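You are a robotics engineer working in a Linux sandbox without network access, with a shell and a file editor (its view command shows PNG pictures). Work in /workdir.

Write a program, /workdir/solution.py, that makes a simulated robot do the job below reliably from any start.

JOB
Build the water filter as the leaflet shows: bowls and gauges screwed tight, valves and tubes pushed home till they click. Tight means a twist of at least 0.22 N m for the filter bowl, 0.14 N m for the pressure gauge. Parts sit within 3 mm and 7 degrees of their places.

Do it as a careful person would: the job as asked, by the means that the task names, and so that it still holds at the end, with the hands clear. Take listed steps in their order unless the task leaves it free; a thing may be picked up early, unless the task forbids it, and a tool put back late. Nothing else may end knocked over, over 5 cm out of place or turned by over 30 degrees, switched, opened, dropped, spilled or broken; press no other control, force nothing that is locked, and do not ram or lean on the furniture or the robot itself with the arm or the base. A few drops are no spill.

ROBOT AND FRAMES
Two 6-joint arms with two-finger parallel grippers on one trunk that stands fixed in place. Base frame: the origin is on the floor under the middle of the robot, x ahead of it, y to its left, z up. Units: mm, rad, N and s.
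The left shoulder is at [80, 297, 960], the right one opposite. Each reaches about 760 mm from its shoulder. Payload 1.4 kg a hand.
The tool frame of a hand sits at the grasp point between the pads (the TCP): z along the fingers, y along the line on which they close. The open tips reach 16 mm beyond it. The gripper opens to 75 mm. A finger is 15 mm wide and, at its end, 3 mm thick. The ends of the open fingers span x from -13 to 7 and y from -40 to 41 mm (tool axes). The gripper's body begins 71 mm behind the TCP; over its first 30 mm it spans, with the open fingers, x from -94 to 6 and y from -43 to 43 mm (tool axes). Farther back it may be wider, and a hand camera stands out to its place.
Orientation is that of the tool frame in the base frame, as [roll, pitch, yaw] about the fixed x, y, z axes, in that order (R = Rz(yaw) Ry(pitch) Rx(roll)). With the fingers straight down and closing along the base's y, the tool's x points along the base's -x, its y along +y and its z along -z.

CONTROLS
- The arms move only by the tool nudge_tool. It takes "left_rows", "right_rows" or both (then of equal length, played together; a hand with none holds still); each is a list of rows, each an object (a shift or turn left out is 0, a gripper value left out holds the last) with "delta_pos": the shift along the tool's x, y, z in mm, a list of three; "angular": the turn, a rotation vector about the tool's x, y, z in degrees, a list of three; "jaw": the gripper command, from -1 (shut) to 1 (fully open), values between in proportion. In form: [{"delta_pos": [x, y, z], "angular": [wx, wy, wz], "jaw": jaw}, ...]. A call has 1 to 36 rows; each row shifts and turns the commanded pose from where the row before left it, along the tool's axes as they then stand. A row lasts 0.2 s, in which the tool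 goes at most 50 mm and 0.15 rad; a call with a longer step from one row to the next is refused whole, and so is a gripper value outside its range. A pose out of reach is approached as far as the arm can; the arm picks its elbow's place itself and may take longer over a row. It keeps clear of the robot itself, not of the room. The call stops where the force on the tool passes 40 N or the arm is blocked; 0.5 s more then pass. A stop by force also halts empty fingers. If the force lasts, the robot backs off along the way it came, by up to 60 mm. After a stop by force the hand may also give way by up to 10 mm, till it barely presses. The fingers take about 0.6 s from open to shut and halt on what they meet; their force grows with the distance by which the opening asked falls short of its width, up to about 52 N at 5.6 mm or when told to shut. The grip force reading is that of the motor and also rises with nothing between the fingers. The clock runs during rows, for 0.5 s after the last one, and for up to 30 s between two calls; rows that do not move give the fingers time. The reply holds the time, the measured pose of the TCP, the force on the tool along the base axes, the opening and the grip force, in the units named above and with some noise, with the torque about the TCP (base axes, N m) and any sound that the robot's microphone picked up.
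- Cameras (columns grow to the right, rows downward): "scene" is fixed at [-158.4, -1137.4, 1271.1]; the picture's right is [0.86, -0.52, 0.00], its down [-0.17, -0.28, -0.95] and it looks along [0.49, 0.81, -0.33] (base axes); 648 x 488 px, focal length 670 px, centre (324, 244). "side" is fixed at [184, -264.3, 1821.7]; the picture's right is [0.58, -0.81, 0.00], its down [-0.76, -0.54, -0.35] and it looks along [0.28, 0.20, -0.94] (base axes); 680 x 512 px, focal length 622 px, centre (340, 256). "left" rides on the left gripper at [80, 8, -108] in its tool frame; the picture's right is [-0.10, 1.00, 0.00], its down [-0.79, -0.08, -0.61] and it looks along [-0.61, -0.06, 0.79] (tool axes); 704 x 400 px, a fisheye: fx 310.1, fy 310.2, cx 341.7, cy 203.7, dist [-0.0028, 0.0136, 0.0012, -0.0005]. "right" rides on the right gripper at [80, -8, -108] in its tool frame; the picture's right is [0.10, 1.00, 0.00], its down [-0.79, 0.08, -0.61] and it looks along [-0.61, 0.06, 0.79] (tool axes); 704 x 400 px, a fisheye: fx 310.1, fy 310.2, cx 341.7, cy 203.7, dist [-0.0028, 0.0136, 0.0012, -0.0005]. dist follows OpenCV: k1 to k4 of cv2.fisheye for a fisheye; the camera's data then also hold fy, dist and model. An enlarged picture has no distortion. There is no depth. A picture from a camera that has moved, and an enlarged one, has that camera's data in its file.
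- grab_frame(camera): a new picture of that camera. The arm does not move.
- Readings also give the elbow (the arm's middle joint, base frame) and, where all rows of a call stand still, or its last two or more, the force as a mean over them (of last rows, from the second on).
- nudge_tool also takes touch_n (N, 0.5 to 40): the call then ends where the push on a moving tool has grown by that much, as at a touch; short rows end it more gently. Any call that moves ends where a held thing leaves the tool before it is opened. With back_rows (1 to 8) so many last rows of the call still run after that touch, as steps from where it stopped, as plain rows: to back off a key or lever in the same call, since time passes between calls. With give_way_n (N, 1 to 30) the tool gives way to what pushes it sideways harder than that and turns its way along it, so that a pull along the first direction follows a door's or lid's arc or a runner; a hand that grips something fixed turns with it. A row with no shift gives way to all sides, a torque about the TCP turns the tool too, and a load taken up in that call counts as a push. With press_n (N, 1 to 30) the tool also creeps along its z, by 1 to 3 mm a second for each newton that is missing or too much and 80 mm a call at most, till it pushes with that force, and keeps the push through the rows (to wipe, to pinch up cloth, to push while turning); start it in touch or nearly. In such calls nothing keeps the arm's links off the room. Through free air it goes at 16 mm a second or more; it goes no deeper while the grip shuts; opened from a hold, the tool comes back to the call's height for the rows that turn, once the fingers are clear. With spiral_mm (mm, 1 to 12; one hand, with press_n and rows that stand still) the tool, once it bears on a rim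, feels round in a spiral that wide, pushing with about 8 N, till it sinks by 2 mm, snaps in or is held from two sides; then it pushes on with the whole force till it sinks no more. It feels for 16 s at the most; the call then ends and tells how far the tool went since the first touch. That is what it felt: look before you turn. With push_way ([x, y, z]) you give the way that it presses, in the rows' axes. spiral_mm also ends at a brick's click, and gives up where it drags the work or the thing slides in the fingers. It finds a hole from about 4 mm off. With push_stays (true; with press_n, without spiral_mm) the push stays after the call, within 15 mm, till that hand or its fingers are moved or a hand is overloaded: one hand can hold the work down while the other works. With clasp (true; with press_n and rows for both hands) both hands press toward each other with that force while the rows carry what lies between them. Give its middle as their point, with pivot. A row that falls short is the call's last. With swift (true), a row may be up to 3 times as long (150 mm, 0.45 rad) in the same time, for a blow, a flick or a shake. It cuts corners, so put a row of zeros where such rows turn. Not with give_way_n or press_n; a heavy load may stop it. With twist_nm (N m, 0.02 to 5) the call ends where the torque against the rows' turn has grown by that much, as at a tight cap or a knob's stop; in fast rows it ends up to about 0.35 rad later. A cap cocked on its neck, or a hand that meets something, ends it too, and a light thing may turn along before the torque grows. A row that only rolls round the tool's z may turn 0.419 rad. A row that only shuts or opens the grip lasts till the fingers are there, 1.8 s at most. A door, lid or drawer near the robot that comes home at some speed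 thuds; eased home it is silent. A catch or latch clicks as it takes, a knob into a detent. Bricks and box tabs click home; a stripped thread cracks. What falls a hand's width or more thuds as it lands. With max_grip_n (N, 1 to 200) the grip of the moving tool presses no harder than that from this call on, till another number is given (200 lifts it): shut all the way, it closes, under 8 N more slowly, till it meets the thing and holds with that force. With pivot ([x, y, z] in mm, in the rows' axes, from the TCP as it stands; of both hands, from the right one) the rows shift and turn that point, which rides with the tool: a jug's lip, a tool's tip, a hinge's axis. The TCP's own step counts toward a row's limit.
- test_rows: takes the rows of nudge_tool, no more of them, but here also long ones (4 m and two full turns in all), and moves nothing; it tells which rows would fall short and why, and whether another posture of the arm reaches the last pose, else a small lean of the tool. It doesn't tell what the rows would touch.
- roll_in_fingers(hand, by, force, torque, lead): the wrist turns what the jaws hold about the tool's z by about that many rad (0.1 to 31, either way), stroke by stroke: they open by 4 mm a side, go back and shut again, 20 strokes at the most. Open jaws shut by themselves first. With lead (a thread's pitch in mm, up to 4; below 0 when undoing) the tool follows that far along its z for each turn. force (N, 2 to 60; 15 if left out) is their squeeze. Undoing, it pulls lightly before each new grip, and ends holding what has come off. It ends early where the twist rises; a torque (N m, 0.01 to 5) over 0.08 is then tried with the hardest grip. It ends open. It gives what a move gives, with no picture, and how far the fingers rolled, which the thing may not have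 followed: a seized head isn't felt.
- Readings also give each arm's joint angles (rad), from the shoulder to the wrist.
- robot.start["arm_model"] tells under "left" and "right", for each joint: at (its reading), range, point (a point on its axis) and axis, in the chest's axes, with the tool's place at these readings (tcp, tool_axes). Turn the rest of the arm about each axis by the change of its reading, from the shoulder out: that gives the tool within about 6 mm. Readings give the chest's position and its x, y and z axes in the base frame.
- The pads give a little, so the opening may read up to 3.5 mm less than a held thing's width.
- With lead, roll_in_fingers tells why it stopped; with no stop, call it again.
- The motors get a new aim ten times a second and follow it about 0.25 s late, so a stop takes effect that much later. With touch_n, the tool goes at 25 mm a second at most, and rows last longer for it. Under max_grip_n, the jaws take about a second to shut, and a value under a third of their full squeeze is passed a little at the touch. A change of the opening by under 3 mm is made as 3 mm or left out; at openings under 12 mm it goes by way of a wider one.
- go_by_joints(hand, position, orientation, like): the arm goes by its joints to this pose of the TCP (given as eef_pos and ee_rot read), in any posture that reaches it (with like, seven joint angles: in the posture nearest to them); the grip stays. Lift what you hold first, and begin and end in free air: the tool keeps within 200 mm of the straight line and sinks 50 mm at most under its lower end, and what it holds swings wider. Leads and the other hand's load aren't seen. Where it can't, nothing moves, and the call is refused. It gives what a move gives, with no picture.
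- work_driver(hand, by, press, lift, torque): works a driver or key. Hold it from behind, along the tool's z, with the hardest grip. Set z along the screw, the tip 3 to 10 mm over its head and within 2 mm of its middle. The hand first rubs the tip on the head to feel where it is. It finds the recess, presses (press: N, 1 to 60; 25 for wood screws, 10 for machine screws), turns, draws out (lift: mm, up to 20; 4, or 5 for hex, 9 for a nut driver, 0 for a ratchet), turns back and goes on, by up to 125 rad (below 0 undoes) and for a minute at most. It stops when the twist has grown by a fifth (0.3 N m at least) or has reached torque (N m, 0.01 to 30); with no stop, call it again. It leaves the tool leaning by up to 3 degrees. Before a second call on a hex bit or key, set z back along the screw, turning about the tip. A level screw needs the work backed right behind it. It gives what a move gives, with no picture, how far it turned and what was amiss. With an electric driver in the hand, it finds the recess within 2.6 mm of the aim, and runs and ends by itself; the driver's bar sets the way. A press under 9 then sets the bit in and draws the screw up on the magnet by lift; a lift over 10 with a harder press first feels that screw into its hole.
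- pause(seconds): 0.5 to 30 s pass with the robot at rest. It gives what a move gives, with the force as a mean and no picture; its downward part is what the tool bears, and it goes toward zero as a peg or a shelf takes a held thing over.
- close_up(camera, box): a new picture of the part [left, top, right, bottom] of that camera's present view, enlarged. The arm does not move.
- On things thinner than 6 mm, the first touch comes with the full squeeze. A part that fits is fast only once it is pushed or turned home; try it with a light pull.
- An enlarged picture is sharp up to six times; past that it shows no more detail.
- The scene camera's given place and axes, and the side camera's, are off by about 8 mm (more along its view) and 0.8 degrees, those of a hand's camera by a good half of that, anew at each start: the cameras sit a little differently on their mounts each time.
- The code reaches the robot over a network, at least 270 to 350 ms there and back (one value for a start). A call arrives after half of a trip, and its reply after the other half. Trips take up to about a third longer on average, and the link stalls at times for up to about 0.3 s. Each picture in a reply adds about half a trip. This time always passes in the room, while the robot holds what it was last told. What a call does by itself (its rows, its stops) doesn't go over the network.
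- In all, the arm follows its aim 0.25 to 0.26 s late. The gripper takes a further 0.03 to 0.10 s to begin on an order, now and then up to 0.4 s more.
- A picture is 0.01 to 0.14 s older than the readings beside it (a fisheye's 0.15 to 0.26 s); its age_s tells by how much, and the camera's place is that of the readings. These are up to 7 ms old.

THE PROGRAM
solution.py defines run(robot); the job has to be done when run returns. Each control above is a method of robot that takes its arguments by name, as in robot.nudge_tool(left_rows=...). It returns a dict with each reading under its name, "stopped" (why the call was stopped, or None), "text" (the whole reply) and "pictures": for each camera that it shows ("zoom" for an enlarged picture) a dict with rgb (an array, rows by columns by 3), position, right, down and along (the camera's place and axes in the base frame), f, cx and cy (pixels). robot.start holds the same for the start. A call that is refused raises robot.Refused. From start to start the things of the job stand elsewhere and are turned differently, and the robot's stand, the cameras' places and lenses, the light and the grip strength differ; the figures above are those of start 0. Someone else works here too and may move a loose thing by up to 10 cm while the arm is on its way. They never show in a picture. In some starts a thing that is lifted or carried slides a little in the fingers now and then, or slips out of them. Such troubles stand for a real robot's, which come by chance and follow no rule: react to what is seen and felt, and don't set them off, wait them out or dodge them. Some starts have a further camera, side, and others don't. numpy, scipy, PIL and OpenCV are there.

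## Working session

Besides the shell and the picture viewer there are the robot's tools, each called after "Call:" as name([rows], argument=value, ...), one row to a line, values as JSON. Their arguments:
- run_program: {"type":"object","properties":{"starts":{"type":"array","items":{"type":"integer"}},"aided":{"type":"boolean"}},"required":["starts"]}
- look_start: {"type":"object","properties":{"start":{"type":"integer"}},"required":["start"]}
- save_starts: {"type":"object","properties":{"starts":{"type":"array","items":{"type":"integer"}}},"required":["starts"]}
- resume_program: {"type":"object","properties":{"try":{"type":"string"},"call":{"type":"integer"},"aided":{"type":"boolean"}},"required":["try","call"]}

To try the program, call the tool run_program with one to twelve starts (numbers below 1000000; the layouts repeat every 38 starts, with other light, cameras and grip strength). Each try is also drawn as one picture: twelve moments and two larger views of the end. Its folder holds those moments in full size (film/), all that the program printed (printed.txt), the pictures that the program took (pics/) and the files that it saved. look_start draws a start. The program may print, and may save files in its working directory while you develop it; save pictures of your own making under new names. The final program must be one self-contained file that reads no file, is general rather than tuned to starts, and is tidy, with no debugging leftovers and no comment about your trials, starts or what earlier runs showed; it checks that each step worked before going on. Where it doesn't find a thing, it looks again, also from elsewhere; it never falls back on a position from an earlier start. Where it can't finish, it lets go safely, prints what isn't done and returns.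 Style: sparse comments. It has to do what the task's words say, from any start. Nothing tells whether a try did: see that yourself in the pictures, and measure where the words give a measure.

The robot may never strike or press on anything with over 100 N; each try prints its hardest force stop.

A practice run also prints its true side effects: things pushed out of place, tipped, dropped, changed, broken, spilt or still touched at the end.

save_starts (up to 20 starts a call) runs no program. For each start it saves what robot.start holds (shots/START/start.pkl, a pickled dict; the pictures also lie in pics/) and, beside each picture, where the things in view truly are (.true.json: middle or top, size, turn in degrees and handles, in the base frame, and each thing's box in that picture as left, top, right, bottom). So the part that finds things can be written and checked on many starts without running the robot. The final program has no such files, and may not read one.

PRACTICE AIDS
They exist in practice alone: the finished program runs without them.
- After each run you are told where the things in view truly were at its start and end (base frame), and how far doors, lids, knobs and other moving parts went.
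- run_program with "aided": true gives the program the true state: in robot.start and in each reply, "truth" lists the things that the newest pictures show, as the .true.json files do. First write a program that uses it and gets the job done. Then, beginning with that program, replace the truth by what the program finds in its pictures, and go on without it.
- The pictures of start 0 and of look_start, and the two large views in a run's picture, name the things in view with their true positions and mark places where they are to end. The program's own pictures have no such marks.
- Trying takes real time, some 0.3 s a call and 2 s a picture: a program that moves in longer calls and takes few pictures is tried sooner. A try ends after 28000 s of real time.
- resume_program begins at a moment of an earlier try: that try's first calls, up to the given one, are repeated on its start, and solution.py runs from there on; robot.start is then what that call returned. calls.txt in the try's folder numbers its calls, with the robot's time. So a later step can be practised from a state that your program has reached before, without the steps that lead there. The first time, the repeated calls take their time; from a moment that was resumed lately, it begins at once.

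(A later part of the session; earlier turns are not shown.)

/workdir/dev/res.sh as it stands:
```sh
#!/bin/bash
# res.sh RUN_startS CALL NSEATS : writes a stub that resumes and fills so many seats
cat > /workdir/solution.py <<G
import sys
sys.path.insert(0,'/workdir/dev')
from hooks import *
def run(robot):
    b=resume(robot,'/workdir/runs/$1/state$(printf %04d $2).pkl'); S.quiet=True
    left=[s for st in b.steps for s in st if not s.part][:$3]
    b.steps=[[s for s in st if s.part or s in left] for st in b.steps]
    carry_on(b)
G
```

```bash
cd /workdir; cat dev/hooks.py; ls runs | tail -30; ls runs/067_start203 | head -50
```

```text
import dv, os, time, pickle, functools
from dv import *
class S: out=None; n=0; calls=0; t0=time.time(); sim=0; truth=None; M=None; pic=None; fits=[]; quiet=False; lastview=None; bench=None
def say(*a): print(f'[{S.calls:4d} {time.time()-S.t0:5.0f}s]',*a,flush=True,file=S.out)
def d6(d): return (np.asarray(d)/[1,1,1,DEG,DEG,DEG]).round(1)
S.known=[]; S.active=None; S.troubles=[]; S.cap=12; S.same=5
def watch():
    if S.M is None or S.bench is None: return
    p=S.active; here=None
    if p is not None:
        a=next((a for a in S.bench.arms if a.load and a.load[0] is p),None)
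        here=apply(a.T@a.load[1] if a else p.T if p.T is not None else p.home,p.middle)
    for t in S.truth:
        c=np.array(t['centre'])-S.M
        old=min((k for k in S.known if k[0]==t['name']),key=lambda k:norm(k[1]-c),default=None)
        if old is not None and norm(old[1]-c)>30: old=None
        if here is not None and p.kind.name in t['name'] and norm(c-here)<35:
            S.known=[k for k in S.known if k is not old]; continue
        if old is None: S.known.append([t['name'],c,t['yaw'],t.get('tilt',0)]); continue
        dy=(t['yaw']-old[2]+180)%360-180
        if norm(old[1]-c)>1.9 or abs(dy)>1.5 or abs(t.get('tilt',0)-old[3])>2:
            say('   NUDGED',t['name'],old[1],'by',c-old[1],'yaw',dy,'tilt',t.get('tilt')); old[1:]=c,t['yaw'],t.get('tilt',0)
class Spy:
    def __init__(s,robot):
        S.out=open('log.txt','a'); s.r=robot; s.start=robot.start; s.Refused=robot.Refused; os.makedirs('rec',exist_ok=True); s.took(robot.start)
    def took(s,r):
        if 'truth' in r:
            S.truth=r['truth']
            g=[t['centre'] for t in r['truth'] if 'gasket' in t['name']]
            if S.M is None and len(g)==3: S.M=np.mean(g,0)*[1,1,0]+[150,0,740]
            watch()
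    def __getattr__(s,name):
        def call(**kw):
            r=getattr(s.r,name)(**kw); S.calls+=1; s.took(r)
            if r.get('stopped'): say('   STOP',name,str(r['stopped'])[:200])
            snd=[l for l in r.get('text','').splitlines() if l and not l.startswith(('left','right','time','chest','stop')) and name!='close_up']
            if snd: say('   TEXT',snd,{k:v for k,v in r.items() if not k.startswith(('left','right','time','chest','text','pictures','truth','stopped'))})
            S.last=r
            if name=='close_up': S.pic=r['pictures']['zoom']
            return r
        return call
@(lambda f:(setattr(Arm,'play',(lambda old:lambda *a,**k:f(old,*a,**k))(Arm.play)),f)[1])
def _trace(old,a,path,gap=None,free=True,**k):
    T0=a.T
    try: return old(a,path,gap,free,**k)
    finally:
        T=a.T; G=a.frames(path[-1])[-1]; b=S.bench; who=sys._getframe(2).f_code.co_name
        fr=sys._getframe(2); names=[]
        while fr and len(names)<3:
            if '/p' in fr.f_code.co_filename[-20:]: names.append(fr.f_code.co_name)
            fr=fr.f_back
        room=clearance(*a.balls(a.q[None]),b.bodies(S.active),-10)[0] if b else 0
        with open('trace.txt','a') as f: print(S.calls,a.name[0],'<'.join(names),len(path),'at',T[:3,3].round(1),'moved',d6(between(T0,T)),'short',d6(between(T,G)),rel(a),'room %.1f'%room,'q',a.q.round(2),file=f)
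def flush():
    if S.lastview is None: return
    v,meta=S.lastview; S.lastview=None
    meta['fits']=S.fits; S.fits=[]; meta['T1']=v.T; meta['balance']=v.balance
    pickle.dump(meta,open(f'rec/{meta["n"]:04d}.pkl','wb'))
def hook(cls,name):
    def deco(f):
        old=getattr(cls,name); setattr(cls,name,lambda *a,**k: f(old,*a,**k)); return f
    return deco
@hook(Arm,'look')
def _(old,arm,*a,**k):
    flush(); v=old(arm,*a,**k); p=S.pic
    S.lastview=v,dict(n=S.calls,pic={k:x for k,x in p.items() if k!='rgb'},jpg=cv2.imencode('.jpg',p['rgb'][:,:,::-1],[cv2.IMWRITE_JPEG_QUALITY,96,cv2.IMWRITE_JPEG_SAMPLING_FACTOR,cv2.IMWRITE_JPEG_SAMPLING_FACTOR_444])[1],
        T0=v.T,hand=arm.name,tool=arm.T,gap=arm.gap,truth=S.truth,M=S.M,q=arm.q,x=arm.x,P=arm.P,parts=[(q.kind.name,q.T,q.fitted) for q in S.bench.parts] if S.bench else None)
    return v
@hook(View,'fit')
def _(old,v,bodies,others,pivot,prior,*a,**k):
    F=old(v,bodies,others,pivot,prior,*a,**k)
    P,s,pa,pb=v.edges([b.at(motion(F.step,pivot)@b.T) for b in bodies],others)
    name=next((k.name for k in KINDS if k.solids is bodies[0].solids),'manifold' if bodies[0].solids is MANIFOLD.solids else 'other')
    if len(P):
        off,like,n=v.offsets(P,s,pa,pb,3); S.fits.append((name,F.share,F.count,v.pixel(P).astype(np.float32),(abs(off)<1.3+v.f/1500)&(like>0.35)))
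    if not S.quiet: say(f'      fit {name} share {F.share:.2f} n {F.count} step',d6(F.step),'sd',d6(np.sqrt(np.diag(prior))),f'f {v.f:.0f}')
    return F
KINDS=[GASKET,BOWL,GAUGE,*CARTRIDGES,*VALVES,*TUBES]
def compare(part):
    if S.truth is None or S.M is None or part.T is None: return ''
    c=apply(part.T,[0,0,part.kind.height/2]); ts=[t for t in S.truth if part.kind.name in t['name']]
    if not ts: return 'no truth'
    t=min(ts,key=lambda t:norm(np.array(t['centre'])-S.M-c))
    return f"err {(c-(np.array(t['centre'])-S.M)).round(1)} yaw {np.arctan2(part.T[1,2],part.T[0,2])/DEG:.0f}/{t['yaw']} tilt {np.arccos(np.clip(part.T[2,2],-1,1))/DEG:.1f}/{t['tilt']}"
@hook(Bench,'see')
def _(old,b,arm,view,part,*a,**k):
    r=old(b,arm,view,part,*a,**k); say('   see',part.kind.name,r,(part.centre.round(1),compare(part)) if r else ''); return r
@hook(Bench,'__init__')
def _(old,b,*a): old(b,*a); S.bench=b
@hook(Bench,'route')
def _(old,b,*a):
    t=time.time(); r=old(b,*a)
    if time.time()-t>3: say('   route',len(r),f'{time.time()-t:.1f}s')
    return r
def state(arm): return ' '.join(f'{n} {(arm.x[s]/([1,1,1,DEG,DEG,DEG] if n in("base","mount") else DEG)).round(2)}' for n,s in dict(base=BASE,off=OFFSET,sag=SAG,lash=LASH,mount=MOUNT).items())
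import io
REG=[*KINDS,*[k.solids for k in KINDS],*[k.hull for k in KINDS],MANIFOLD,LEAFLET.solids,LEAFLET.hull,RACK.solids,HOLDER.solids]
def save(b):
    class P(pickle.Pickler):
        def persistent_id(s,o):
            if isinstance(o,Spy): return -1
            return next((i for i,r in enumerate(REG) if r is o),None) if isinstance(o,(list,Body)) else None
    for a in b.arms: a.reply={k:v for k,v in a.reply.items() if k!='pictures'}
    with open(f'state{S.calls:04d}.pkl','wb') as f: P(f).dump((b,S.calls,S.M))
def restore(path,robot=None):
    class U(pickle.Unpickler):
        def persistent_load(s,i): return robot if i==-1 else REG[i]
    b,S.calls,S.M=U(open(path,'rb')).load(); S.bench=b
    for p in b.parts:
        Body.__init__(p,p.kind.solids,p.T,p.kind.hull)
        if not hasattr(p,'home'): p.home=p.kind.rests[0]
        if not hasattr(p,'fast'): p.fast=False
        if not hasattr(p,'fallen'): p.fallen=False
        if not hasattr(p,'taken'): p.taken=p.gripped
    for a in b.arms:
        if not hasattr(a,'snags'): a.snags=[]
        if not hasattr(a,'drift'): a.drift=0.0
        if not hasattr(a,'skews'): a.skews=[]
        if not hasattr(a,'borne'): a.borne=a.squeeze=0
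    for s in sum(getattr(b,'steps',[]),[]):
        if not hasattr(s,'strokes'): s.strokes,s.begun=[],s.part
    if not hasattr(b,'surveyed'):
        b.surveyed=True; b.steps=steps()
        for a in b.arms: a.clicks=0
        for st in b.steps:
            for s in st: s.part=next((p for p in b.parts if p.fitted and p.kind is s.kind and norm(p.T[:3,3]-s.T[:3,3])<9),None)
    return b

def resume(robot,run):
    spy=Spy(robot); b=restore(run if run.endswith('.pkl') else sorted(glob.glob(f'/workdir/runs/{run}*/state*.pkl'))[-1],spy)
    b.__class__=globals().get('Job',Hands); return b
def rel(arm):
    r=arm.reply; n=arm.name
    return f"F {np.round(r[n+'_contact_force'],1)} M {np.round(r[n+'_torque'],2)} gap {r[n+'_finger_gap']:.1f} grip {r[n+'_grasp_force']:.1f}"
def held(arm):
    p,G=arm.load; T=arm.T@G; q=Part(p.kind); q.T=T
    return f'held at {T[:3,3].round(1)} lean {(T[:2,2]/DEG).round(1)} '+compare(q)
def snap(arm,points):
    v=arm.look(points); return v

@hook(Arm,'grip')
def _(old,arm,*a,**k):
    r=old(arm,*a,**k); say('   grip',rel(arm)); return r
@hook(Arm,'settle')
def _(old,arm,goal,tol=1.0,point=(0,0,0),*a,**k):
    n=S.calls; r=old(arm,goal,tol,point,*a,**k)
    if S.calls>n and not S.quiet: say(f'      settle {S.calls-n} calls tol {tol} left',d6(between(arm.T@shift(*point),goal@shift(*point))))
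    return r
@hook(Hands,'see_held')
def _(old,b,arm,*a,**k):
    r=old(b,arm,*a,**k); say('   see_held',r,held(arm)); return r

def truth_of(b,arm,part):
    if S.truth is None: return ''
    c=part.centre if part.T is not None else apply(arm.T@arm.load[1],part.middle)
    ts=[t for t in S.truth if part.kind.name in t['name']]
    if not ts: return 'no truth'
    t=min(ts,key=lambda t:norm(np.array(t['centre'])-S.M-c)); return f"TRUE {np.array(t['centre'])-S.M} yaw {t['yaw']} tilt {t['tilt']}"

def old_state(b):
    for a in b.arms: a.x[2]+=1.0
    for p in b.parts:
        if p.T is not None: p.T=shift(z=1.0)@p.T
@hook(Planner,'plan')
def _(old,p,seat):
    t=time.time(); m=old(p,seat); k=p.kind
    say(f'plan {k.name} at {p.part.centre.round()} c{m.cost:.1f} {m.arm.name} h{k.levels[m.grip]:.0f} t{k.tilts[m.grip]/DEG:.0f} {m.heading/DEG:.0f}','seat' if m.last else f'rest {m.goal[:3,3].round()} {m.goal[2,2]:.0f}',f'{time.time()-t:.1f}s'); return m
@hook(Arm,'hop')
def _(old,arm,goal,point,back,**k):
    r=old(arm,goal,point,back,**k)
    if k or getattr(S,'hops',0): say('   peck' if k else '   hop',d6(between(goal@shift(*point),arm.T@shift(*point))),f'el {arm.q[2]:.2f}',rel(arm) if k else '')
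    return r
@hook(Hands,'lower')
def _(old,b,arm,goal,h,*a):
    r=old(b,arm,goal,h,*a); say(f'   lower to {h:.1f} got',(b.held(arm)[:3,3]-goal[:3,3]).round(1),rel(arm)); return r
@hook(Arm,'twist')
def _(old,arm,*a):
    r=old(arm,*a); say(f'   twist {r:.2f}',rel(arm)); return r
@hook(Job,'check')
def _(old,b,arm,seat,part,*a):
    r=old(b,arm,seat,part,*a); q=Part(part.kind); q.T=seat.T
    say('check',part.kind.name,r,None if part.T is None else d6(between(seat.T,part.T)),truth_of(b,arm,q),'want',apply(seat.T,[0,0,part.kind.height/2])); return r
@hook(Job,'fill')
def _(old,b,seat):
    try: return old(b,seat)
    finally: save(b)
def feet(name):
    return [(np.round(np.array(t['centre'][:2])-S.M[:2]).tolist(),t['foot_top_z'][0]-740,t['yaw'],t['tilt']) for t in S.truth if name in t['name'] and t['foot_top_z'][0]>760 and np.hypot(*(np.array(t['centre'][:2])-S.M[:2]))<200]

@hook(Job,'push')
def _(old,b,arm,f):
    r=old(b,arm,f); say('   push',f,'z %.1f'%b.held(arm)[2,3],rel(arm)); return r
@hook(Job,'attempt')
def _(old,b,work,*a):
    def w(*a):
        try: return work(*a)
        except Exception as t: say('TROUBLE',type(t).__name__,t); raise
    r=old(b,w,*a)
    if not r:
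        save(b); S.troubles.append(sum(bool(s.part) for st in b.steps for s in st))
        if len(S.troubles)>=S.cap or S.troubles.count(S.troubles[-1])>=S.same: say('ABORT'); raise Abort()
    return r
@hook(Job,'find_furniture')
def _(old,b):
    old(b); b.surveyed=True; say('surveyed; lost',[p.kind.name for p in b.lost()]); save(b)
@hook(Hands,'put_down')
def _(old,b,arm,T):
    p=arm.load[0]; old(b,arm,T); say('put',p.kind.name,p.centre.round(1)); save(b)
@hook(Job,'enter')
def _(old,b,arm,seat,goal):
    n=S.calls; save(b); old(b,arm,seat,goal); say('entered',seat.kind.name,S.calls-n,'calls')
def carry_on(b):
    try:
        for step in b.steps:
            for _, seat, _ in itertools.product(range(4), step, range(2)):
                if not seat.part: b.attempt(b.fill, seat)
            if not all(seat.part for seat in step): break
        b.attempt(b.park); say('LEFT',[s.kind.name for st in b.steps for s in st if not s.part])
    except Abort: pass
    finally: flush()
def whole(robot,upto=None):
    S.quiet=True
    if upto: old=dv.steps; dv.steps=lambda: old()[:upto] if isinstance(upto,int) else [old()[k] for k in upto]
    try: dv.run(Spy(robot)); say('LEFT',[s.kind.name for st in S.bench.steps for s in st if not s.part])
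    except Abort: pass
    finally: flush()

@hook(Hands,'take')
def _(old,b,arm,part,*a):
    S.active=part; return old(b,arm,part,*a)

@hook(Planner,'wrench')
def _(old,p,T):
    t=time.time(); a,g,s=old(p,T); say(f'wrench {a.name} z',g[:3,2].round(2),f'span {s/DEG:.0f} {time.time()-t:.1f}s'); return a,g,s

@hook(Job,'choose')
def _(old,b,seat):
    try: r=old(b,seat); S.none=0; return r
    except Trouble:
        S.none=getattr(S,'none',0)+1
        if S.none>=2: say('ABORT'); save(b); raise Abort()
        raise
@hook(Planner,'pinch')
def _(old,p,arm):
    t=time.time(); h=old(p,arm)
    if h:
        T=p.part.T@h[0]; say('pinch',p.kind.name,arm.name,'gap %d tilt %.0f incl %.0f el %.2f in part %s y %s %.0fs'%(h[1],np.arccos(-T[2,2])/DEG,np.arcsin(T[2,1])/DEG,arm.joints(T)[2],h[0][:3,3].round(),h[0][:3,1].round(2),time.time()-t))
    else: say('no pinch',p.kind.name,arm.name)
    return h
@hook(Planner,'drag')
def _(old,p,arm):
    r=old(p,arm); say('drag',r[:,:3,3].round().tolist()); return r
class Abort(Exception): pass
065_start55
065_start56
065_start57
065_start58
065_start59
066_start190
066_start191
066_start192
066_start193
066_start194
066_start195
066_start196
066_start197
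066_start198
066_start199
066_start200
066_start201
067_start202
067_start203
067_start204
067_start205
067_start206
067_start207
067_start208
067_start209
067_start211
067_start234
067_start236
067_start239
068_start203
calls.txt
film
film.png
log.txt
pics
printed.txt
rec
solution.py
state0062.pkl
state0076.pkl
state0089.pkl
state0101.pkl
state0114.pkl
state0126.pkl
state0141.pkl
state0144.pkl
state0146.pkl
state0159.pkl
state0164.pkl
state0186.pkl
state0198.pkl
state0211.pkl
state0225.pkl
state0240.pkl
state0254.pkl
state0269.pkl
state0373.pkl
state0388.pkl
state0497.pkl
state0501.pkl
state0506.pkl
state0569.pkl
state0571.pkl
state0635.pkl
trace.txt
```

```bash
cd /workdir; dev/res.sh 067_start203 506 1; cat solution.py; tail -30 runs/067_start203/log.txt | cut -c1-200
```

```text
import sys
sys.path.insert(0,'/workdir/dev')
from hooks import *
def run(robot):
    b=resume(robot,'/workdir/runs/067_start203/state0503.pkl'); S.quiet=True
    left=[s for st in b.steps for s in st if not s.part][:1]
    b.steps=[[s for s in st if s.part or s in left] for st in b.steps]
    carry_on(b)
[ 431   835s]    twist 0.19 F [-4.5 -4.5  0.8] M [-0.15  0.32  0.16] gap 33.0 grip 25.0
[ 436   843s]    grip F [6.4 0.1 4.7] M [-0.19  0.12 -0.03] gap 33.0 grip 24.1
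[ 437   847s]    twist 0.15 F [-4.6 -2.9  1.5] M [-0.27  0.41  0.12] gap 33.0 grip 24.6
[ 442   855s]    grip F [-9.  -0.4 -0.7] M [-0.04 -0.21 -0.08] gap 33.0 grip 25.8
[ 443   860s]    twist 0.16 F [-4.5 -3.3  1.3] M [-0.4   0.52  0.13] gap 33.0 grip 25.7
[ 450   871s]    grip F [-6.3 -1.   0.1] M [ 0.01 -0.24  0.02] gap 33.0 grip 25.1
[ 451   877s]    twist 0.13 F [-4.  -5.2  1.1] M [0.03 0.35 0.1 ] gap 32.6 grip 25.1
[ 458   889s]    grip F [ 7.8 -0.1  2.6] M [-0.09 -0.02 -0.02] gap 33.0 grip 24.5
[ 459   894s]    twist 0.14 F [-1.  -3.3  0.1] M [-0.12  0.34  0.12] gap 33.0 grip 25.3
[ 464   902s]    grip F [-7.9 -0.4  0.2] M [-0.01 -0.17 -0.09] gap 33.0 grip 25.1
[ 465   907s]    twist 0.11 F [-3.9 -3.2  2.2] M [-0.19  0.46  0.08] gap 33.0 grip 24.9
[ 472   919s]    grip F [-10.3  -0.3  -0.4] M [ 0.12 -0.39 -0.05] gap 33.0 grip 24.7
[ 473   925s]    twist 0.15 F [-4.8 -6.2 -0.3] M [-0.18  0.28  0.11] gap 33.0 grip 24.6
[ 478   934s]    grip F [-8.5  0.   0.8] M [-0.05 -0.16 -0.06] gap 33.0 grip 24.3
[ 479   939s]    twist 0.17 F [-4.3 -3.6  0.7] M [-0.28  0.44  0.14] gap 33.0 grip 24.6
[ 484   949s]    grip F [2.6 0.3 2.7] M [-0.18 -0.03 -0.16] gap 33.0 grip 25.4
[ 485   956s]    twist 0.60 F [-4.8 -5.6  0.4] M [0.07 0.2  0.56] gap 33.0 grip 25.1
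[ 492   969s]    grip F [-3.  -1.4 -0.1] M [ 0.12 -0.01  0.09] gap 33.0 grip 25.0
[ 493   975s]    twist 0.63 F [-4.4 -6.5  0.3] M [ 0.05 -0.04  0.59] gap 33.0 grip 25.2
[ 497   981s] check bowl True [0. 0. 0. 0. 0. 0.] TRUE [ 8.  0. 99.] yaw -85.0 tilt 0 want [ 8.5  0.  99.5]
[ 497   981s] plan bowl at [-141. -463.   27.] c3.1 right h64 t-45 165 seat 0.3s
[ 499   987s]    see inlet tube False 
[ 499   987s]    see outlet tube False 
[ 499   987s]    see bowl True (array([-140.3, -463.3,   28.2]), 'err [ 0.3 -1.5  1.2] yaw 114/114.0 tilt 90.4/91')
[ 499   987s] plan bowl at [-140. -463.   28.] c3.1 right h64 t-45 165 seat 0.4s
[ 501   992s]    see bowl False 
[ 501   992s] TROUBLE Trouble the bowl is not as it was
[ 569  1110s] TROUBLE Trouble no bowl can be taken
[ 635  1232s] ABORT
[ 635  1232s] TROUBLE Abort bash: dev/res.sh: Permission denied
```

Call:
resume_program(try="067_start203", call=506, aided=true)

```text
start 203: the program crashed; ended at 1179 s after 0 calls; force stops 0; side effects: none; picture: runs/069_start203/film.png
truly, at the start (base frame, mm): bowl gasket middle [415.0, -77.0, 755.0], turned -90.0 degrees; sediment cartridge middle [744.0, 103.0, 782.0], turned 70.0 degrees; bowl gasket middle [415.0, -165.0, 755.0], turned -90.0 degrees; carbon cartridge middle [362.0, 240.0, 782.0], turned -11.0 degrees; bowl gasket middle [415.0, -253.0, 755.0], turned -90.0 degrees; polishing cartridge middle [344.0, -210.0, 782.0], turned -59.0 degrees; filter bowl middle [424.0, -626.0, 767.0], turned 114.0 degrees; filter bowl middle [742.0, -485.0, 767.0], turned 152.0 degrees; filter bowl middle [396.0, -406.0, 767.0], turned 29.0 degrees; pressure gauge middle [590.0, 107.0, 757.0], turned 111.0 degrees; inlet valve middle [490.0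, -27.0, 752.0], turned -18.0 degrees; inlet tube middle [492.0, -530.0, 781.0], turned -90.0 degrees; pressure gauge middle [433.0, 101.0, 757.0], turned 72.0 degrees; outlet valve middle [546.0, -437.0, 751.0], turned 130.0 degrees; outlet tube middle [548.0, -530.0, 781.0], turned -90.0 degrees
truly, at the end (base frame, mm): bowl gasket middle [573.0, -85.0, 773.0], turned -174.0 degrees; sediment cartridge middle [573.0, -85.0, 832.0], turned 93.0 degrees; carbon cartridge middle [573.0, -164.0, 832.0], turned -71.0 degrees; bowl gasket middle [572.0, -245.0, 773.0], turned -13.0 degrees; polishing cartridge middle [573.0, -245.0, 832.0], turned -59.0 degrees; filter bowl middle [501.0, -708.0, 765.0], turned 26.0 degrees; filter bowl middle [573.0, -165.0, 839.0], turned -85.0 degrees; filter bowl middle [573.0, -85.0, 839.0], turned -176.0 degrees; pressure gauge middle [590.0, 107.0, 757.0], turned 111.0 degrees; inlet valve middle [490.0, -27.0, 752.0], turned -18.0 degrees; inlet tube middle [492.0, -530.0, 781.0], turned -90.0 degrees; pressure gauge middle [433.0, 101.0, 757.0], turned 72.0 degrees; outlet valve middle [546.0, -437.0, 751.0], turned 130.0 degrees; outlet tube middle [548.0, -530.0, 781.0], turned -90.0 degrees
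Traceback (most recent call last):
  File "solution.py", line 5, in run
    b=resume(robot,'/workdir/runs/067_start203/state0503.pkl'); S.quiet=True
  File "/workdir/dev/hooks.py", line 130, in resume
    spy=Spy(robot); b=restore(run if run.endswith('.pkl') else sorted(glob.glob(f'/workdir/runs/{run}*/state*.pkl'))[-1],spy)
                      ~~~~~~~^^^^^^^^^^^^^^^^^^^^^^^^^^^^^^^^^^^^^^^^^^^^^^^^^^^^^^^^^^^^^^^^^^^^^^^^^^^^^^^^^^^^^^^^^^^^^^^^
  File "/workdir/dev/hooks.py", line 108, in restore
    b,S.calls,S.M=U(open(path,'rb')).load(); S.bench=b
                    ~~~~^^^^^^^^^^^
FileNotFoundError: [Errno 2] No such file or directory: '/workdir/runs/067_start203/state0503.pkl'
```

```bash
cd /workdir; chmod +x dev/*.sh; dev/res.sh 067_start203 506 1; cat solution.py
```

```text
import sys
sys.path.insert(0,'/workdir/dev')
from hooks import *
def run(robot):
    b=resume(robot,'/workdir/runs/067_start203/state0506.pkl'); S.quiet=True
    left=[s for st in b.steps for s in st if not s.part][:1]
    b.steps=[[s for s in st if s.part or s in left] for st in b.steps]
    carry_on(b)
```

```bash
cd /workdir/dev; cat p0_base.py p3_things.py p4_arm.py
```

```text
"""Builds the water filter: gaskets, cartridges, bowls, gauges, valves, tubes. Units are mm, rad and N."""
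import collections
import contextlib
import copy
import functools
import itertools

import cv2
import numpy as np
from scipy.spatial import ConvexHull
from scipy.spatial.transform import Rotation

DEG = np.pi / 180
X, Y, Z = np.eye(3)
BENCH_X, BENCH_Y = (-255, 295), (-550, 550)


class Trouble(Exception):
    """A step did not work out; the caller looks again and retries."""


# ---------------------------------------------------------------- poses

def unit(v):
    v = np.asarray(v, float)
    return v / np.maximum(np.linalg.norm(v, axis=-1, keepdims=True), 1e-12)


def norm(v):
    return np.linalg.norm(v, axis=-1)


def wrap(a):
    return (a + np.pi) % (2 * np.pi) - np.pi


def shift(x=0.0, y=0.0, z=0.0):
    p = np.stack(np.broadcast_arrays(x, y, z), -1)
    T = np.tile(np.eye(4), p.shape[:-1] + (1, 1))
    T[..., :3, 3] = p
    return T


def turn(axis, a):
    a = np.asarray(a, float)
    i, j = (axis + 1) % 3, (axis + 2) % 3
    T = np.tile(np.eye(4), a.shape + (1, 1))
    T[..., i, i] = T[..., j, j] = np.cos(a)
    T[..., j, i], T[..., i, j] = np.sin(a), -np.sin(a)
    return T


def rx(a):
    return turn(0, a)


def ry(a):
    return turn(1, a)


def rz(a):
    return turn(2, a)


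def inv(T):
    return np.linalg.inv(T)


def apply(T, p):
    return np.asarray(p, float) @ np.swapaxes(T[..., :3, :3], -1, -2) + (T[:3, 3] if T.ndim == 2 else T[..., None, :3, 3])


def motion(d, pivot=(0, 0, 0)):
    """The pose change of a shift d[:3] and a rotation vector d[3:] about the pivot."""
    T = np.tile(np.eye(4), d.shape[:-1] + (1, 1))
    T[..., :3, :3] = Rotation.from_rotvec(d[..., 3:]).as_matrix()
    T[..., :3, 3] = d[..., :3] + pivot - T[..., :3, :3] @ pivot
    return T


def between(A, B):
    """Shift and rotation vector, in outer axes, that take pose A to pose B."""
    turned = Rotation.from_matrix(B[..., :3, :3] @ np.swapaxes(A[..., :3, :3], -1, -2))
    return np.concatenate([B[..., :3, 3] - A[..., :3, 3], turned.as_rotvec()], -1)


def moved(T, d):
    return motion(np.asarray(d, float), T[:3, 3]) @ T


def spread(mm, deg, axes=None):
    """Covariance of a pose change, from standard deviations along the given axes."""
    S = np.diag(np.r_[np.broadcast_to(mm, 3), np.broadcast_to(deg, 3) * DEG] ** 2.0)
    if axes is None:
        return S
    B = np.kron(np.eye(2), axes[:3, :3])
    return B @ S @ B.T


def grid(*axes):
    return [a.ravel() for a in np.meshgrid(*axes, indexing='ij')]


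# ---------------------------------------------------------------- the things, in the manifold's frame (z = 0 on the bench)

DECK, NECK_TOP, NOZZLE_TOP, STUB_TOP, STUD_TOP = 30.0, 49.4, 64.5, 49.7, 40.8
NECKS = [(8.5, 80), (8.5, 0), (8.5, -80)]
STUDS = [(29.2, 148), (29.2, -148)]
STUBS = [(-32.7, 148), (-32.7, -148)]

MANIFOLD = Body([box((-55, 55), (-175, 175), (4, DECK), 'white', 0), box((-57.3, 57.3), (-179.5, 179.5), (1, 4), 'steel')]
                + [box((-12, 12), (y, y * 203 / 175), (0, 7), 'steel', 0) for y in (175, -175)]
                + [Rod(20.7, DECK, NECK_TOP, 'white', p) for p in NECKS]
                + [Rod(5.6, NECK_TOP, NOZZLE_TOP - 1.2, 'blue', p) for p in NECKS]
                + [Rod(6.08, DECK, STUB_TOP, 'copper', p) for p in STUBS]
                + [Rod(4.86, DECK, STUD_TOP - 2, 'brass', p) for p in STUDS], np.eye(4))
LEAFLET = Body([Block([(x, y, z) for y in (-210, 210) for x, z in ((0, 0), (150, 261), (152, 260), (3, 0))], 'white')], None,
               [Block([(x, y, z) for y in (-214, 214) for x, z in ((-4, 0), (148, 265), (205, 265), (205, 0))], 'white')])
WALL = Body([], np.eye(4), [box((BENCH_X[1], 400), (-900, 900), (0, 900), 'any')])
STAND = [box((-150, 40), (-100, 100), (700, 1400), 'any'), box((-150, 190), (-470, 470), (600, 850), 'any'),
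         *(Rod(55, 850, 1000, 'any', (60, y)) for y in (300, -300))]
RACK = Body([box((-21, 21), (-124, 124), (0, 5), 'wood', 0)]
            + [box((7 * s, 14.5 * s), (-124, 124), (4, 12), 'wood', 0) for s in (1, -1)])
STUMP = Body([Rod(17, 0, 20, 'wood', seen=0)])
HOLDER = Body([box((-50, 50), (-17, 17), (0, 20), 'wood', 0)])


def level(x, y):
    """The height of the bench, or of the manifold's deck, at a place."""
    return DECK * ((abs(x) < 55) & (abs(y) < 175))


HEADINGS = np.arange(24) * 15 * DEG


class Kind(Body):
    """A sort of part, standing on its z = 0 end.

    rests: poses in which it can be found, the usual one first; probes: (x, y, z, toward the eye, sideways, weight, paint) to spot it by;
    grips: (height, width, tilts in degrees, how far the grasp point stays short of the axis).
    """

    def __init__(self, name, solids, hull, rests, probes, grips, force=200.0, round=True):
        super().__init__(solids, None, hull)
        self.name, self.rests, self.probes, self.force, self.round = name, rests, probes, force, round
        self.height = max(s.z1 for s in self.hull if isinstance(s, Rod))
        grips = np.array([(h, w, t * DEG, b) for h, w, tilts, b in grips for t in tilts])
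        self.levels, self.widths, self.tilts, short = grips.T
        self.grasps = shift(z=self.levels[:, None]) @ aim(HEADINGS, self.tilts[:, None]) @ shift(z=-short[:, None])


def lying(radius, height, roll=0.0, tilt=90.0):
    return shift(z=radius) @ ry(tilt * DEG) @ rz(roll * DEG) @ shift(z=-height / 2)


def disc(r, z, paint, weight=1.0):
    return [(r * np.cos(a), r * np.sin(a), z, 0, 0, weight, paint) for a in np.arange(6) * 60 * DEG]


def flank(r, heights, paint):
    return [(0, 0, z, *probe, paint) for z in heights for probe in ((r, 0, 1), (0, r + 7, -0.4), (0, -r - 7, -0.4))]


def cartridge(name, paint):
    solids = [Rod(17.5, 0, 5.5, 'grey', seen=9), Rod(17.5, 5.5, 80, paint, seen=9), Rod(17.5, 80, 85, 'grey', seen=9),
              Rod(8.75, 84, 85.1, paint)]
    return Kind(name, solids, [Rod(17.5, 0, 85, paint)], [shift(), lying(17.5, 85)],
                flank(17.5, (15, 30, 45, 60, 72), paint) + disc(13, 85, 'grey'),
                [(68, 35, range(-60, 91, 10), 2), (55, 35, range(-90, 91, 15), 2)])


def valve(name, paint):
    solids = [Rod(13, 0, 18, paint), Rod(13, 18, 30, 'nut'), Rod(13, 30, 48, paint),
              box((-20.2, -17), (-3.4, 3.4), (12.2, 37.8), paint)]
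    return Kind(name, solids, [Rod(13, 0, 48, paint), box((-20.5, -12), (-3.6, 3.6), (12, 38), paint)],
                [lying(13, 48, -120), lying(13, 48, 120), shift()], flank(13, (5, 13, 35, 43), paint) + flank(13, [24], 'nut'),
                [(38, 26, range(-60, 71, 10), 5), (42, 26, [*range(-60, 71, 5), -90, 90], 11), (8, 26, range(110, 251, 20), 11)], round=False)


def tube(name, paint):
    return Kind(name, [Rod(6.2, 0, 75, paint)], None, [shift(z=4), lying(6.3, 75)], flank(6.2, (28, 40, 52, 64, 72), paint),
                [(62, 12.5, range(-60, 91, 10), 3), (48, 12.5, range(0, 91, 10), 3), (55, 12.5, range(-70, 91, 20), 11),
                 (55, 12.5, (70, 80, 100, 110), 13), (55, 12.5, (60, 120, 130, 140, 150), 15.5)])


GASKET = Kind('gasket', [Rod(28, 0, 6, 'rubber', bore=21.9)], None, [shift(z=12), shift()], disc(25, 6, 'rubber') + disc(11, 6, 'rubber', -0.7),
              [(3, 56, range(0, 51, 5), 10), (11, 56, range(10, 51, 10), 8)], force=6.0)
CARTRIDGES = [cartridge('sediment cartridge', 'paper'), cartridge('carbon cartridge', 'dark'),
              cartridge('polishing cartridge', 'green')]
BOWL = Kind('bowl', [Rod(28, 0, 15.7, 'blue', bore=22.2), Rod(24, 15.7, 103.5, 'glass', seen=0), Rod(25.9, 103.5, 107.8, 'blue'),
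                     Rod(16.9, 107.8, 127, 'blue')],
            [Rod(28, 0, 15.7, 'blue'), Rod(26, 15.7, 108.5, 'blue'), Rod(17, 108.5, 127, 'blue')], [lying(27, 127), shift()],
            flank(28, (4, 12), 'blue') + flank(17, (114, 123), 'blue') + flank(22, (40, 60, 80), 'glass'),
            [(124, 34, range(-90, 91, 10), 8), (88, 52, range(-100, 101, 10), 3), (64, 52, range(-150, 151, 15), 11),
             (8, 56, range(100, 261, 10), 8)])
GAUGE = Kind('gauge', [Rod(12.2, 0, 14, 'nut'), Rod(19.1, 14.4, 33.5, 'case', seen=9), Rod(20, 15.5, 32.5, 'case', seen=9),
                       Rod(19.1, 33.55, 33.6, 'steel', seen=9), Rod(17.65, 33.95, 34, 'white', seen=9)],
             [Rod(13, 0, 14, 'nut'), Rod(20, 14, 34, 'case')],
             [shift(), lying(20, 34), lying(17.9, 34, tilt=59), shift(z=34) @ rx(np.pi)],
             disc(9, 34, 'white') + disc(27, 34, 'white', -0.7) + flank(12, (3, 7, 11), 'nut'),
             [(26, 40, range(-50, 66, 5), 8), (23, 40, range(75, 301, 15), 8), (19, 40, range(110, 251, 10), 11)])
VALVES = [valve('inlet valve', 'red'), valve('outlet valve', 'azure')]
TUBES = [tube('inlet tube', 'red'), tube('outlet tube', 'azure')]


class Part(Body):
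    """One loose part; T is None while its place is not known; home is how it last rested, taken and gripped how it lay in the hand."""

    def __init__(self, kind):
        super().__init__(kind.solids, None, kind.hull)
        self.kind, self.home, self.taken, self.gripped = kind, kind.rests[0], None, None
        self.doubt, self.sure = 0.0, kind.round
        self.fallen = self.fast = self.fitted = False


# ---------------------------------------------------------------- the hand

# z, back edge x, inner and outer y beyond the half opening
FINGER = np.array([(16, -5.8, 0, 2.6), (-10.5, -25.8, 0, 7.2), (-55, -72, 4.7, 25.5)])
FRONT = 6.5


@functools.lru_cache(8)
def hand_body(gap):
    def section(z, back, inner, outer):
        return [(FRONT, inner, z), (FRONT, outer, z), (back, inner, z), (back, inner + 2, z)]
    fingers = [Block((np.array(section(*a) + section(*b)) + Y * gap / 2) * [1, s, 1], 'dark')
               for s in (1, -1) for a, b in zip(FINGER, FINGER[1:])]
    return Body(fingers + [box((-94, 6), (-55, 55), (-100, -56), 'dark', 0)])


@functools.lru_cache(32)
def hand_balls(gap, side):
    """Balls (x, y, z, radius) in the tool frame that cover the hand and its camera."""
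    balls = []
    for z in (16, 10, 3, -4, -10.5, -22, -33, -44, -55):
        back, inner, outer = (np.interp(-z, -FINGER[:, 0], FINGER[:, k]) for k in (1, 2, 3))
        across = np.linspace(FRONT, back, min(int((FRONT - back) / 8) + 2, 5))
        balls += [(x, s * (gap / 2 + y), z, 0) for x in across for y in (inner, outer) for s in (1, -1)]
    balls += [(x, s * (gap / 2 + 25), z, 1) for x in np.linspace(-95, FRONT, 9) for z in (-56, -68) for s in (1, -1)]
    balls += [(x, y, -74, 18) for x in (-79, -56, -32, -9) for y in (-36, -12, 12, 36)]
    balls += [(-44, 0, z, 42) for z in (-105, -135, -165)] + [(-85, 0, -166, 36)]
    return np.array(balls + [(80, 8 * side, -108, 21), (88, 8 * side, -119, 21), (45, 0, -108, 14), (15, 0, -105, 18)])


@functools.cache
def part_balls(kind):
    """Points on a part's hull."""
    rings = [(s.r * np.cos(a), s.r * np.sin(a), z, 0) for s in kind.hull if isinstance(s, Rod)
             for z in np.linspace(s.z0, s.z1, int((s.z1 - s.z0) / 25) + 2) for a in np.arange(8) * 45 * DEG]
    return np.array(rings + [(*c, 0) for s in kind.hull if isinstance(s, Block) for c in s.corners])


def clearance(centres, radii, bodies, floor=0.0, far=25.0):
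    """For each row of ball centres, the least distance to the bodies and the floor (at most far)."""
    points, size = centres.reshape(-1, 3), np.broadcast_to(radii, centres.shape[:-1]).ravel()
    gap = np.minimum(points[:, 2] - floor - size, far)
    square, largest = np.einsum('ij,ij->i', points, points), size.max(initial=0)
    for body in bodies:
        c = body.centre
        near = np.flatnonzero(square - 2 * points @ c + c @ c < (body.radius + far + largest) ** 2)
        if len(near):
            gap[near] = np.minimum(gap[near], body.gap(points[near]) - size[near])
    return gap.reshape(centres.shape[:-1]).min(-1)


# ---------------------------------------------------------------- one arm

BASE, OFFSET, SAG, LASH, PLAY, MOUNT = (slice(6 * k, 6 * k + 6) for k in range(6))
PLAY_SD = np.array([0.09, 0.07, 0.07, 0.12, 0.12, 0.12]) * DEG
FRICTION = np.array([0, 0.12, 0.12, 0.55, 0.42, 0.52]) * DEG
STIFFNESS = np.array([330, 250, 250, 10, 10, 10]) * 1000.0
OPEN = 75.0


def read_pose(reply, name):
    T = shift(*reply[name + '_eef_pos'])
    T[:3, :3] = Rotation.from_euler('xyz', reply[name + '_ee_rot']).as_matrix()
    return T


class Arm:
    """Moves one arm and keeps learning, from its camera, where it truly is.

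    The state x holds the error of the base, joint offsets, sag, backlash, passing play and the camera's mount.
    """

    def __init__(self, robot, name):
        self.robot, self.name, self.side = robot, name, 1 if name == 'left' else -1
        self.nominal, self.mount = shift(60, 300 * self.side, 960), camera_mount(self.side)
        self.lens, self.balance = robot.start['pictures'][name], 1.0
        self.load, self.clicks, self.snags, self.skews = None, 0, [], []
        self.x = np.zeros(36)
        self.x[SAG], self.x[LASH] = np.array([0, 0, 0, 0.35, 0.7, 0]) * DEG, np.array([-0.1, -0.04, 0, 0, -0.04, -0.04]) * DEG
        self.P = np.diag(np.r_[50, 110, 10, np.r_[0.4, 0.4, 4, 1.5, 1.5, 1.5, 3, 3, 3, 0.02, 0.08, 0.08, 0.4, 0.6, 0.6, [0.07] * 6] * DEG,
                               PLAY_SD, 5, 5, 5, [0.6 * DEG] * 3] ** 2)
        self.q, self.lean = solve(self.nominal, read_pose(robot.start, name)), np.zeros(6)
        self.command, self.drift = self.q, 0.0
        self.note(robot.start)

    def note(self, reply):
        self.reply, self.gap = reply, reply[self.name + '_finger_gap']
        self.clicks += any(sound in str(reply.get('heard')) for sound in ('snap', 'click'))
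        self.feel(read_pose(reply, self.name))
        self.squeeze, self.borne = reply[self.name + '_grasp_force'], reply[self.name + '_contact_force'][2]
        if self.load and (self.gap < 5 or 'left the tool' in str(reply.get('stopped')) and self.squeeze < 3):
            part = self.load[0]
            part.home, part.fallen, self.load, self.command = self.T @ self.load[1], True, None, self.q
            raise Trouble(f'the {part.kind.name} slipped out of the fingers')

    def feel(self, T):
        q = solve(self.nominal, T)
        keep = np.ones(36)
        keep[PLAY] = np.exp(-np.minimum(abs(q - self.q), 0.15) / 0.4 - norm(q - self.q) / 0.8)
        self.x, self.P = self.x * keep, self.P * np.outer(keep, keep)
        self.P[PLAY, PLAY] += np.diag((1 - keep[PLAY] ** 2) * PLAY_SD ** 2)
        self.lean = np.clip(self.lean + (q - self.q) / (0.15 * DEG), -1, 1)
        self.q, self.torques = q, weight_torques(chain(self.nominal, q))

    # ---- where it is

    def base(self, x):
        return motion(x[..., BASE]) @ shift(-540, 0, -740) @ self.nominal

    def bias(self, x):
        return x[..., OFFSET] + x[..., PLAY] + x[..., SAG] * self.torques + x[..., LASH] * self.lean

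    def frames(self, q):
        return chain(self.base(self.x), q + self.bias(self.x))

    def joints(self, T):
        return solve(self.base(self.x), T) - self.bias(self.x)

    @property
    def T(self):
        return self.frames(self.q)[-1]

    @property
    def stand(self):
        return Body([], self.base(self.x) @ inv(self.nominal), STAND)

    def eye(self, x):
        return self.mount @ motion(x[..., MOUNT])

    def camera(self, x):
        return chain(self.base(x), self.q + self.bias(x))[-1] @ self.eye(x)

    def seeming(self, camera, believed, pivot, x):
        """How the scene seems moved about the pivot if the state is x, and the derivative of that."""
        d = between(shift(*pivot), believed @ inv(camera(x + 1e-5 * np.eye(37, 36, -1))) @ shift(*pivot))
        return d[0], (d[1:] - d[0]).T / 1e-5

    def doubt(self, view, pivot):
        H = self.seeming(self.camera, view.T, pivot, self.x)[1]
        return H @ self.P @ H.T

    def learn(self, view, pivot, fit, noise, camera=None):
        """Takes in a fit. Returns the share of its pose change that is put down to the noise."""
        camera, x = camera or self.camera, self.x
        for _ in range(3):
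            d, H = self.seeming(camera, view.T, pivot, x)
            K = inv(np.eye(6) + fit.info @ (H @ self.P @ H.T + noise))
            gain = K @ (fit.pull - fit.info @ (d + H @ (self.x - x)))
            x = self.x + self.P @ H.T @ gain
        P = self.P - self.P @ H.T @ K @ fit.info @ H @ self.P
        self.x, self.P, view.T = x, (P + P.T) / 2, camera(x)
        return noise @ gain

    def look(self, points):
        """An enlarged picture that holds these points."""
        p = apply(inv(self.camera(self.x)), points)
        xy = np.clip(p[:, :2] / np.maximum(p[:, 2:], 1), (-1.3, -1.7), (1.3, 0.6))
        middle = np.clip((xy.min(0) + xy.max(0)) / 2, -0.65, 0.65)
        half = np.clip(abs(xy - middle).max(), 0.2, 1.1)
        ends = middle + np.array([[-half, 0], [half, 0]])
        uv = ends * (self.lens['f'] * np.arctan(norm(ends)) / norm(ends))[:, None] + [self.lens['cx'], self.lens['cy']]
        height, width = self.lens['rgb'].shape[:2]
        row = int(np.clip(uv[:, 1].mean(), 16, height - 16))
        box = [int(max(uv[0, 0], 0)), row - 15, int(min(uv[1, 0], width)), row + 15]
        picture = self.robot.close_up(camera=self.name, box=box)['pictures']['zoom']
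        # the picture's place keeps a steady offset from the readings, unless the arm was still moving
        self.skews.append(picture['position'] - (chain(self.nominal, self.q)[-1] @ self.mount)[:3, 3])
        if norm(self.skews[-1] - np.median(self.skews[-7:], 0)) > 1.8:
            self.note(self.robot.pause(seconds=0.5))
            picture = self.robot.close_up(camera=self.name, box=box)['pictures']['zoom']
        return View(picture, self.camera(self.x), self.balance)

    def own(self):
        """What of the arm shows in its pictures."""
        return [hand_body(self.gap).at(self.T)] + ([self.load[0].at(self.T @ self.load[1])] if self.load else [])

    def balls(self, q, gap=None, carried=None):
        """Centres and radii of balls that cover the forearm, the hand and what it carries."""
        F = self.frames(q)
        local = hand_balls(self.gap if gap is None else gap, self.side).copy()
        local[:, 3] += 0.025 * np.maximum(norm(local[:, :3]) - 25, 0)
        if carried:
            points = part_balls(carried[0].kind)
            local = np.vstack([local, np.c_[apply(carried[1], points[:, :3]), points[:, 3]]])
        arm = [apply(F[3], [(0, 0, 0), (0, 0, 40)]), apply(F[2], [(0, 0, z) for z in (60, 130, 190)])]
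        return np.concatenate([apply(F[-1], local[:, :3]), *arm], -2), np.r_[local[:, 3], [50] * 5]

    # ---- moving

    def play(self, path, gap=None, free=True, **options):
        """Sends joint aims as rows. Returns why the call was stopped, if it was."""
        # aims out of reach are drawn in toward the shoulder
        path = path + np.outer(np.maximum(LOW[2] - 0.06 - np.array(path)[:, 2], 0), [0, -0.49, 1, -0.51, 0, 0])
        lead_in = np.linspace(self.command, path[0], int(norm(path[0] - self.command) / 0.15) + 1, endpoint=False)
        poses = chain(self.nominal, [*lead_in, *path])[-1]
        steps = between(np.eye(4), inv(poses[:-1]) @ poses[1:])
        jaw = {} if gap is None else {'jaw': float(np.clip(2 * gap / OPEN - 1, -1, 1))}
        rows = [{'delta_pos': d[:3].tolist(), 'angular': (d[3:] / DEG).tolist(), **jaw} for d in steps]
        before = self.q
        for k in range(0, len(rows), 36):
            self.note(self.robot.nudge_tool(**{self.name + '_rows': rows[k:k + 36]}, **options))
            if self.reply['stopped']:
                self.command, self.drift = self.q, 0.0
                return self.reply['stopped']
        self.command = path[-1]
        if free:
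            # the aim is only known by the lag that friction allows, and each move lands a little at random
            held = np.clip(self.command - self.q, -FRICTION, FRICTION)
            off = self.q + np.where(abs(self.q - before) > 0.3 * DEG, FRICTION * self.lean, held) - self.command
            off *= max(0.5, 1 - 0.4 * DEG / (norm(off) + 1e-9))
            self.command, self.drift = self.command + off, self.drift + off

    def paced(self, waypoints, speed):
        """Joint aims along the waypoints, at most speed mm a row, that lead by the friction's lag."""
        path = np.vstack([np.linspace(a, b, 9)[1:] for a, b in zip([self.q, *waypoints], waypoints)])
        path = np.vstack([self.q, path])
        poses = chain(self.nominal, path)[-1]
        d = between(poses[:-1], poses[1:])
        turned = np.maximum(norm(d[:, 3:]), abs(np.diff(path, axis=0)).max(1))
        s = np.r_[0, np.cumsum(np.maximum(norm(d[:, :3]) / speed, turned / min(0.11, speed / 150)) + 1e-9)]
        ease = min(s[-1], 2.0)
        u = np.arange(int(s[-1] + ease) + 2) / int(s[-1] + ease + 1) * (s[-1] + ease)
        rate = np.minimum(np.minimum(u[1:] + u[:-1], 2 * (s[-1] + ease) - u[1:] - u[:-1]) / (2 * ease), 1)
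        at = np.r_[0, np.cumsum(rate)] / rate.sum() * s[-1]
        aims = np.array([np.interp(at, s, joint) for joint in path.T]).T
        behind = aims[np.maximum(np.arange(1, len(aims)) - 3, 0)]
        return aims[1:] + FRICTION * np.tanh((aims[1:] - behind) / (0.1 * DEG))

    def follow(self, waypoints, speed=36.0, **options):
        aims = self.paced(waypoints, speed)
        return self.play([*aims, aims[-1]], **options)

    def line(self, goal, speed=10.0, **options):
        T = self.T
        d = between(T, goal)
        count = int(norm(d[:3]) / 15 + norm(d[3:]) / 0.1) + 1
        return self.follow([self.joints(moved(T, d * (k + 1) / count)) for k in range(count)], speed, **options)

    def grip(self, force):
        self.play([self.command], 0.0, max_grip_n=force)
        self.play([self.command] * 2)

    def relax(self, gap=None):
        self.play([self.q] * 2, gap)

    def rates(self, q, point):
        """How a point (tool frame) moves and the tool turns with each joint."""
        T = self.frames(q + 1e-4 * np.eye(7, 6, -1))[-1] @ shift(*point)
        return between(T[0], T[1:]) / 1e-4

    def lead(self, q, point, force, twist=0.0):
        """How far the aims must lead the soft joints to bear down on the point and twist clockwise (N m) about it."""
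        return -self.rates(q, point)[:, [2, 5]] @ [force, 1000 * twist] / STIFFNESS

    def twist(self, point):
        """The torque that holds the tool back from turning clockwise about the vertical through the point."""
        lever = -self.T[:3, :3] @ point / 1000
        return (self.reply[self.name + '_torque'] + np.cross(lever, self.reply[self.name + '_contact_force']))[2]

    def hop(self, goal, point, back, **options):
        """Backs off by a vector and comes onto the goal anew, which lands better than a small step does."""
        q = self.joints(goal)
        up = self.joints(shift(*back) @ goal) - q
        swings = abs(up) > FRICTION
        # wrist joints that friction would hold are left alone, and the big joints make up for them
        idle = ~swings & (abs(q - self.q) < 1.5 * FRICTION)
        q = np.where(idle, self.q, q)
        J = self.rates(q, point)[:3, :3]
        q[:3] += np.linalg.solve(J @ J.T + 200 * np.eye(3), J @ apply(goal - self.frames(q)[-1], point))
        lag = np.where(idle, self.command - self.q, FRICTION * np.sign(np.where(swings, -up, q - self.q)))
        # the joints of a stretched arm have farther to go, and get more time
        top, time = q + up + np.where(swings, -lag, lag), max(1.0, abs(up).max() / norm(back) / 0.0035)
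        down = np.linspace(1, 0, int(time * (norm(back) / 3 + 3)))[1:, None] ** 1.5
        aims = [*np.linspace(self.command, top, int(2 * time) + 1)[1:], top, *(q + lag + down * up), q + lag]
        self.feel(chain(self.nominal, q + up)[-1])
        return self.play(aims, **options)

    def ease(self, held_back):
        """Gives up a move that should have been free and has met something."""
        if held_back or self.borne > 14:
            self.command = self.command - self.drift
            self.relax()
            raise Trouble('the hand is held back')

    def settle(self, goal, tolerance, point=(0, 0, 0), rise=9.0):
        """Corrects until that point of the tool is within the tolerance."""
        if norm((self.frames(self.joints(goal))[-1] - goal)[:3, 3]) > 3:
            raise Trouble('the place is out of reach')
        back, last, self.drift = rise * (Z if self.load else -goal[:3, 2]), np.inf, 0.0
        for _ in range(7):
            d = between(self.T @ shift(*point), goal @ shift(*point))
            if norm(d[:3] * [1, 1, 0.6]) < tolerance and norm(d[3:]) < (0.9 + 0.4 * tolerance) * DEG:
                break
            far = norm(d[:3]) > 8 or norm(d[3:]) > 4 * DEG
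            self.ease(norm(d[:3]) > max(10, 0.7 * last) or (self.line(goal) if far else self.hop(goal, point, back)))
            last = norm(d[:3])
```

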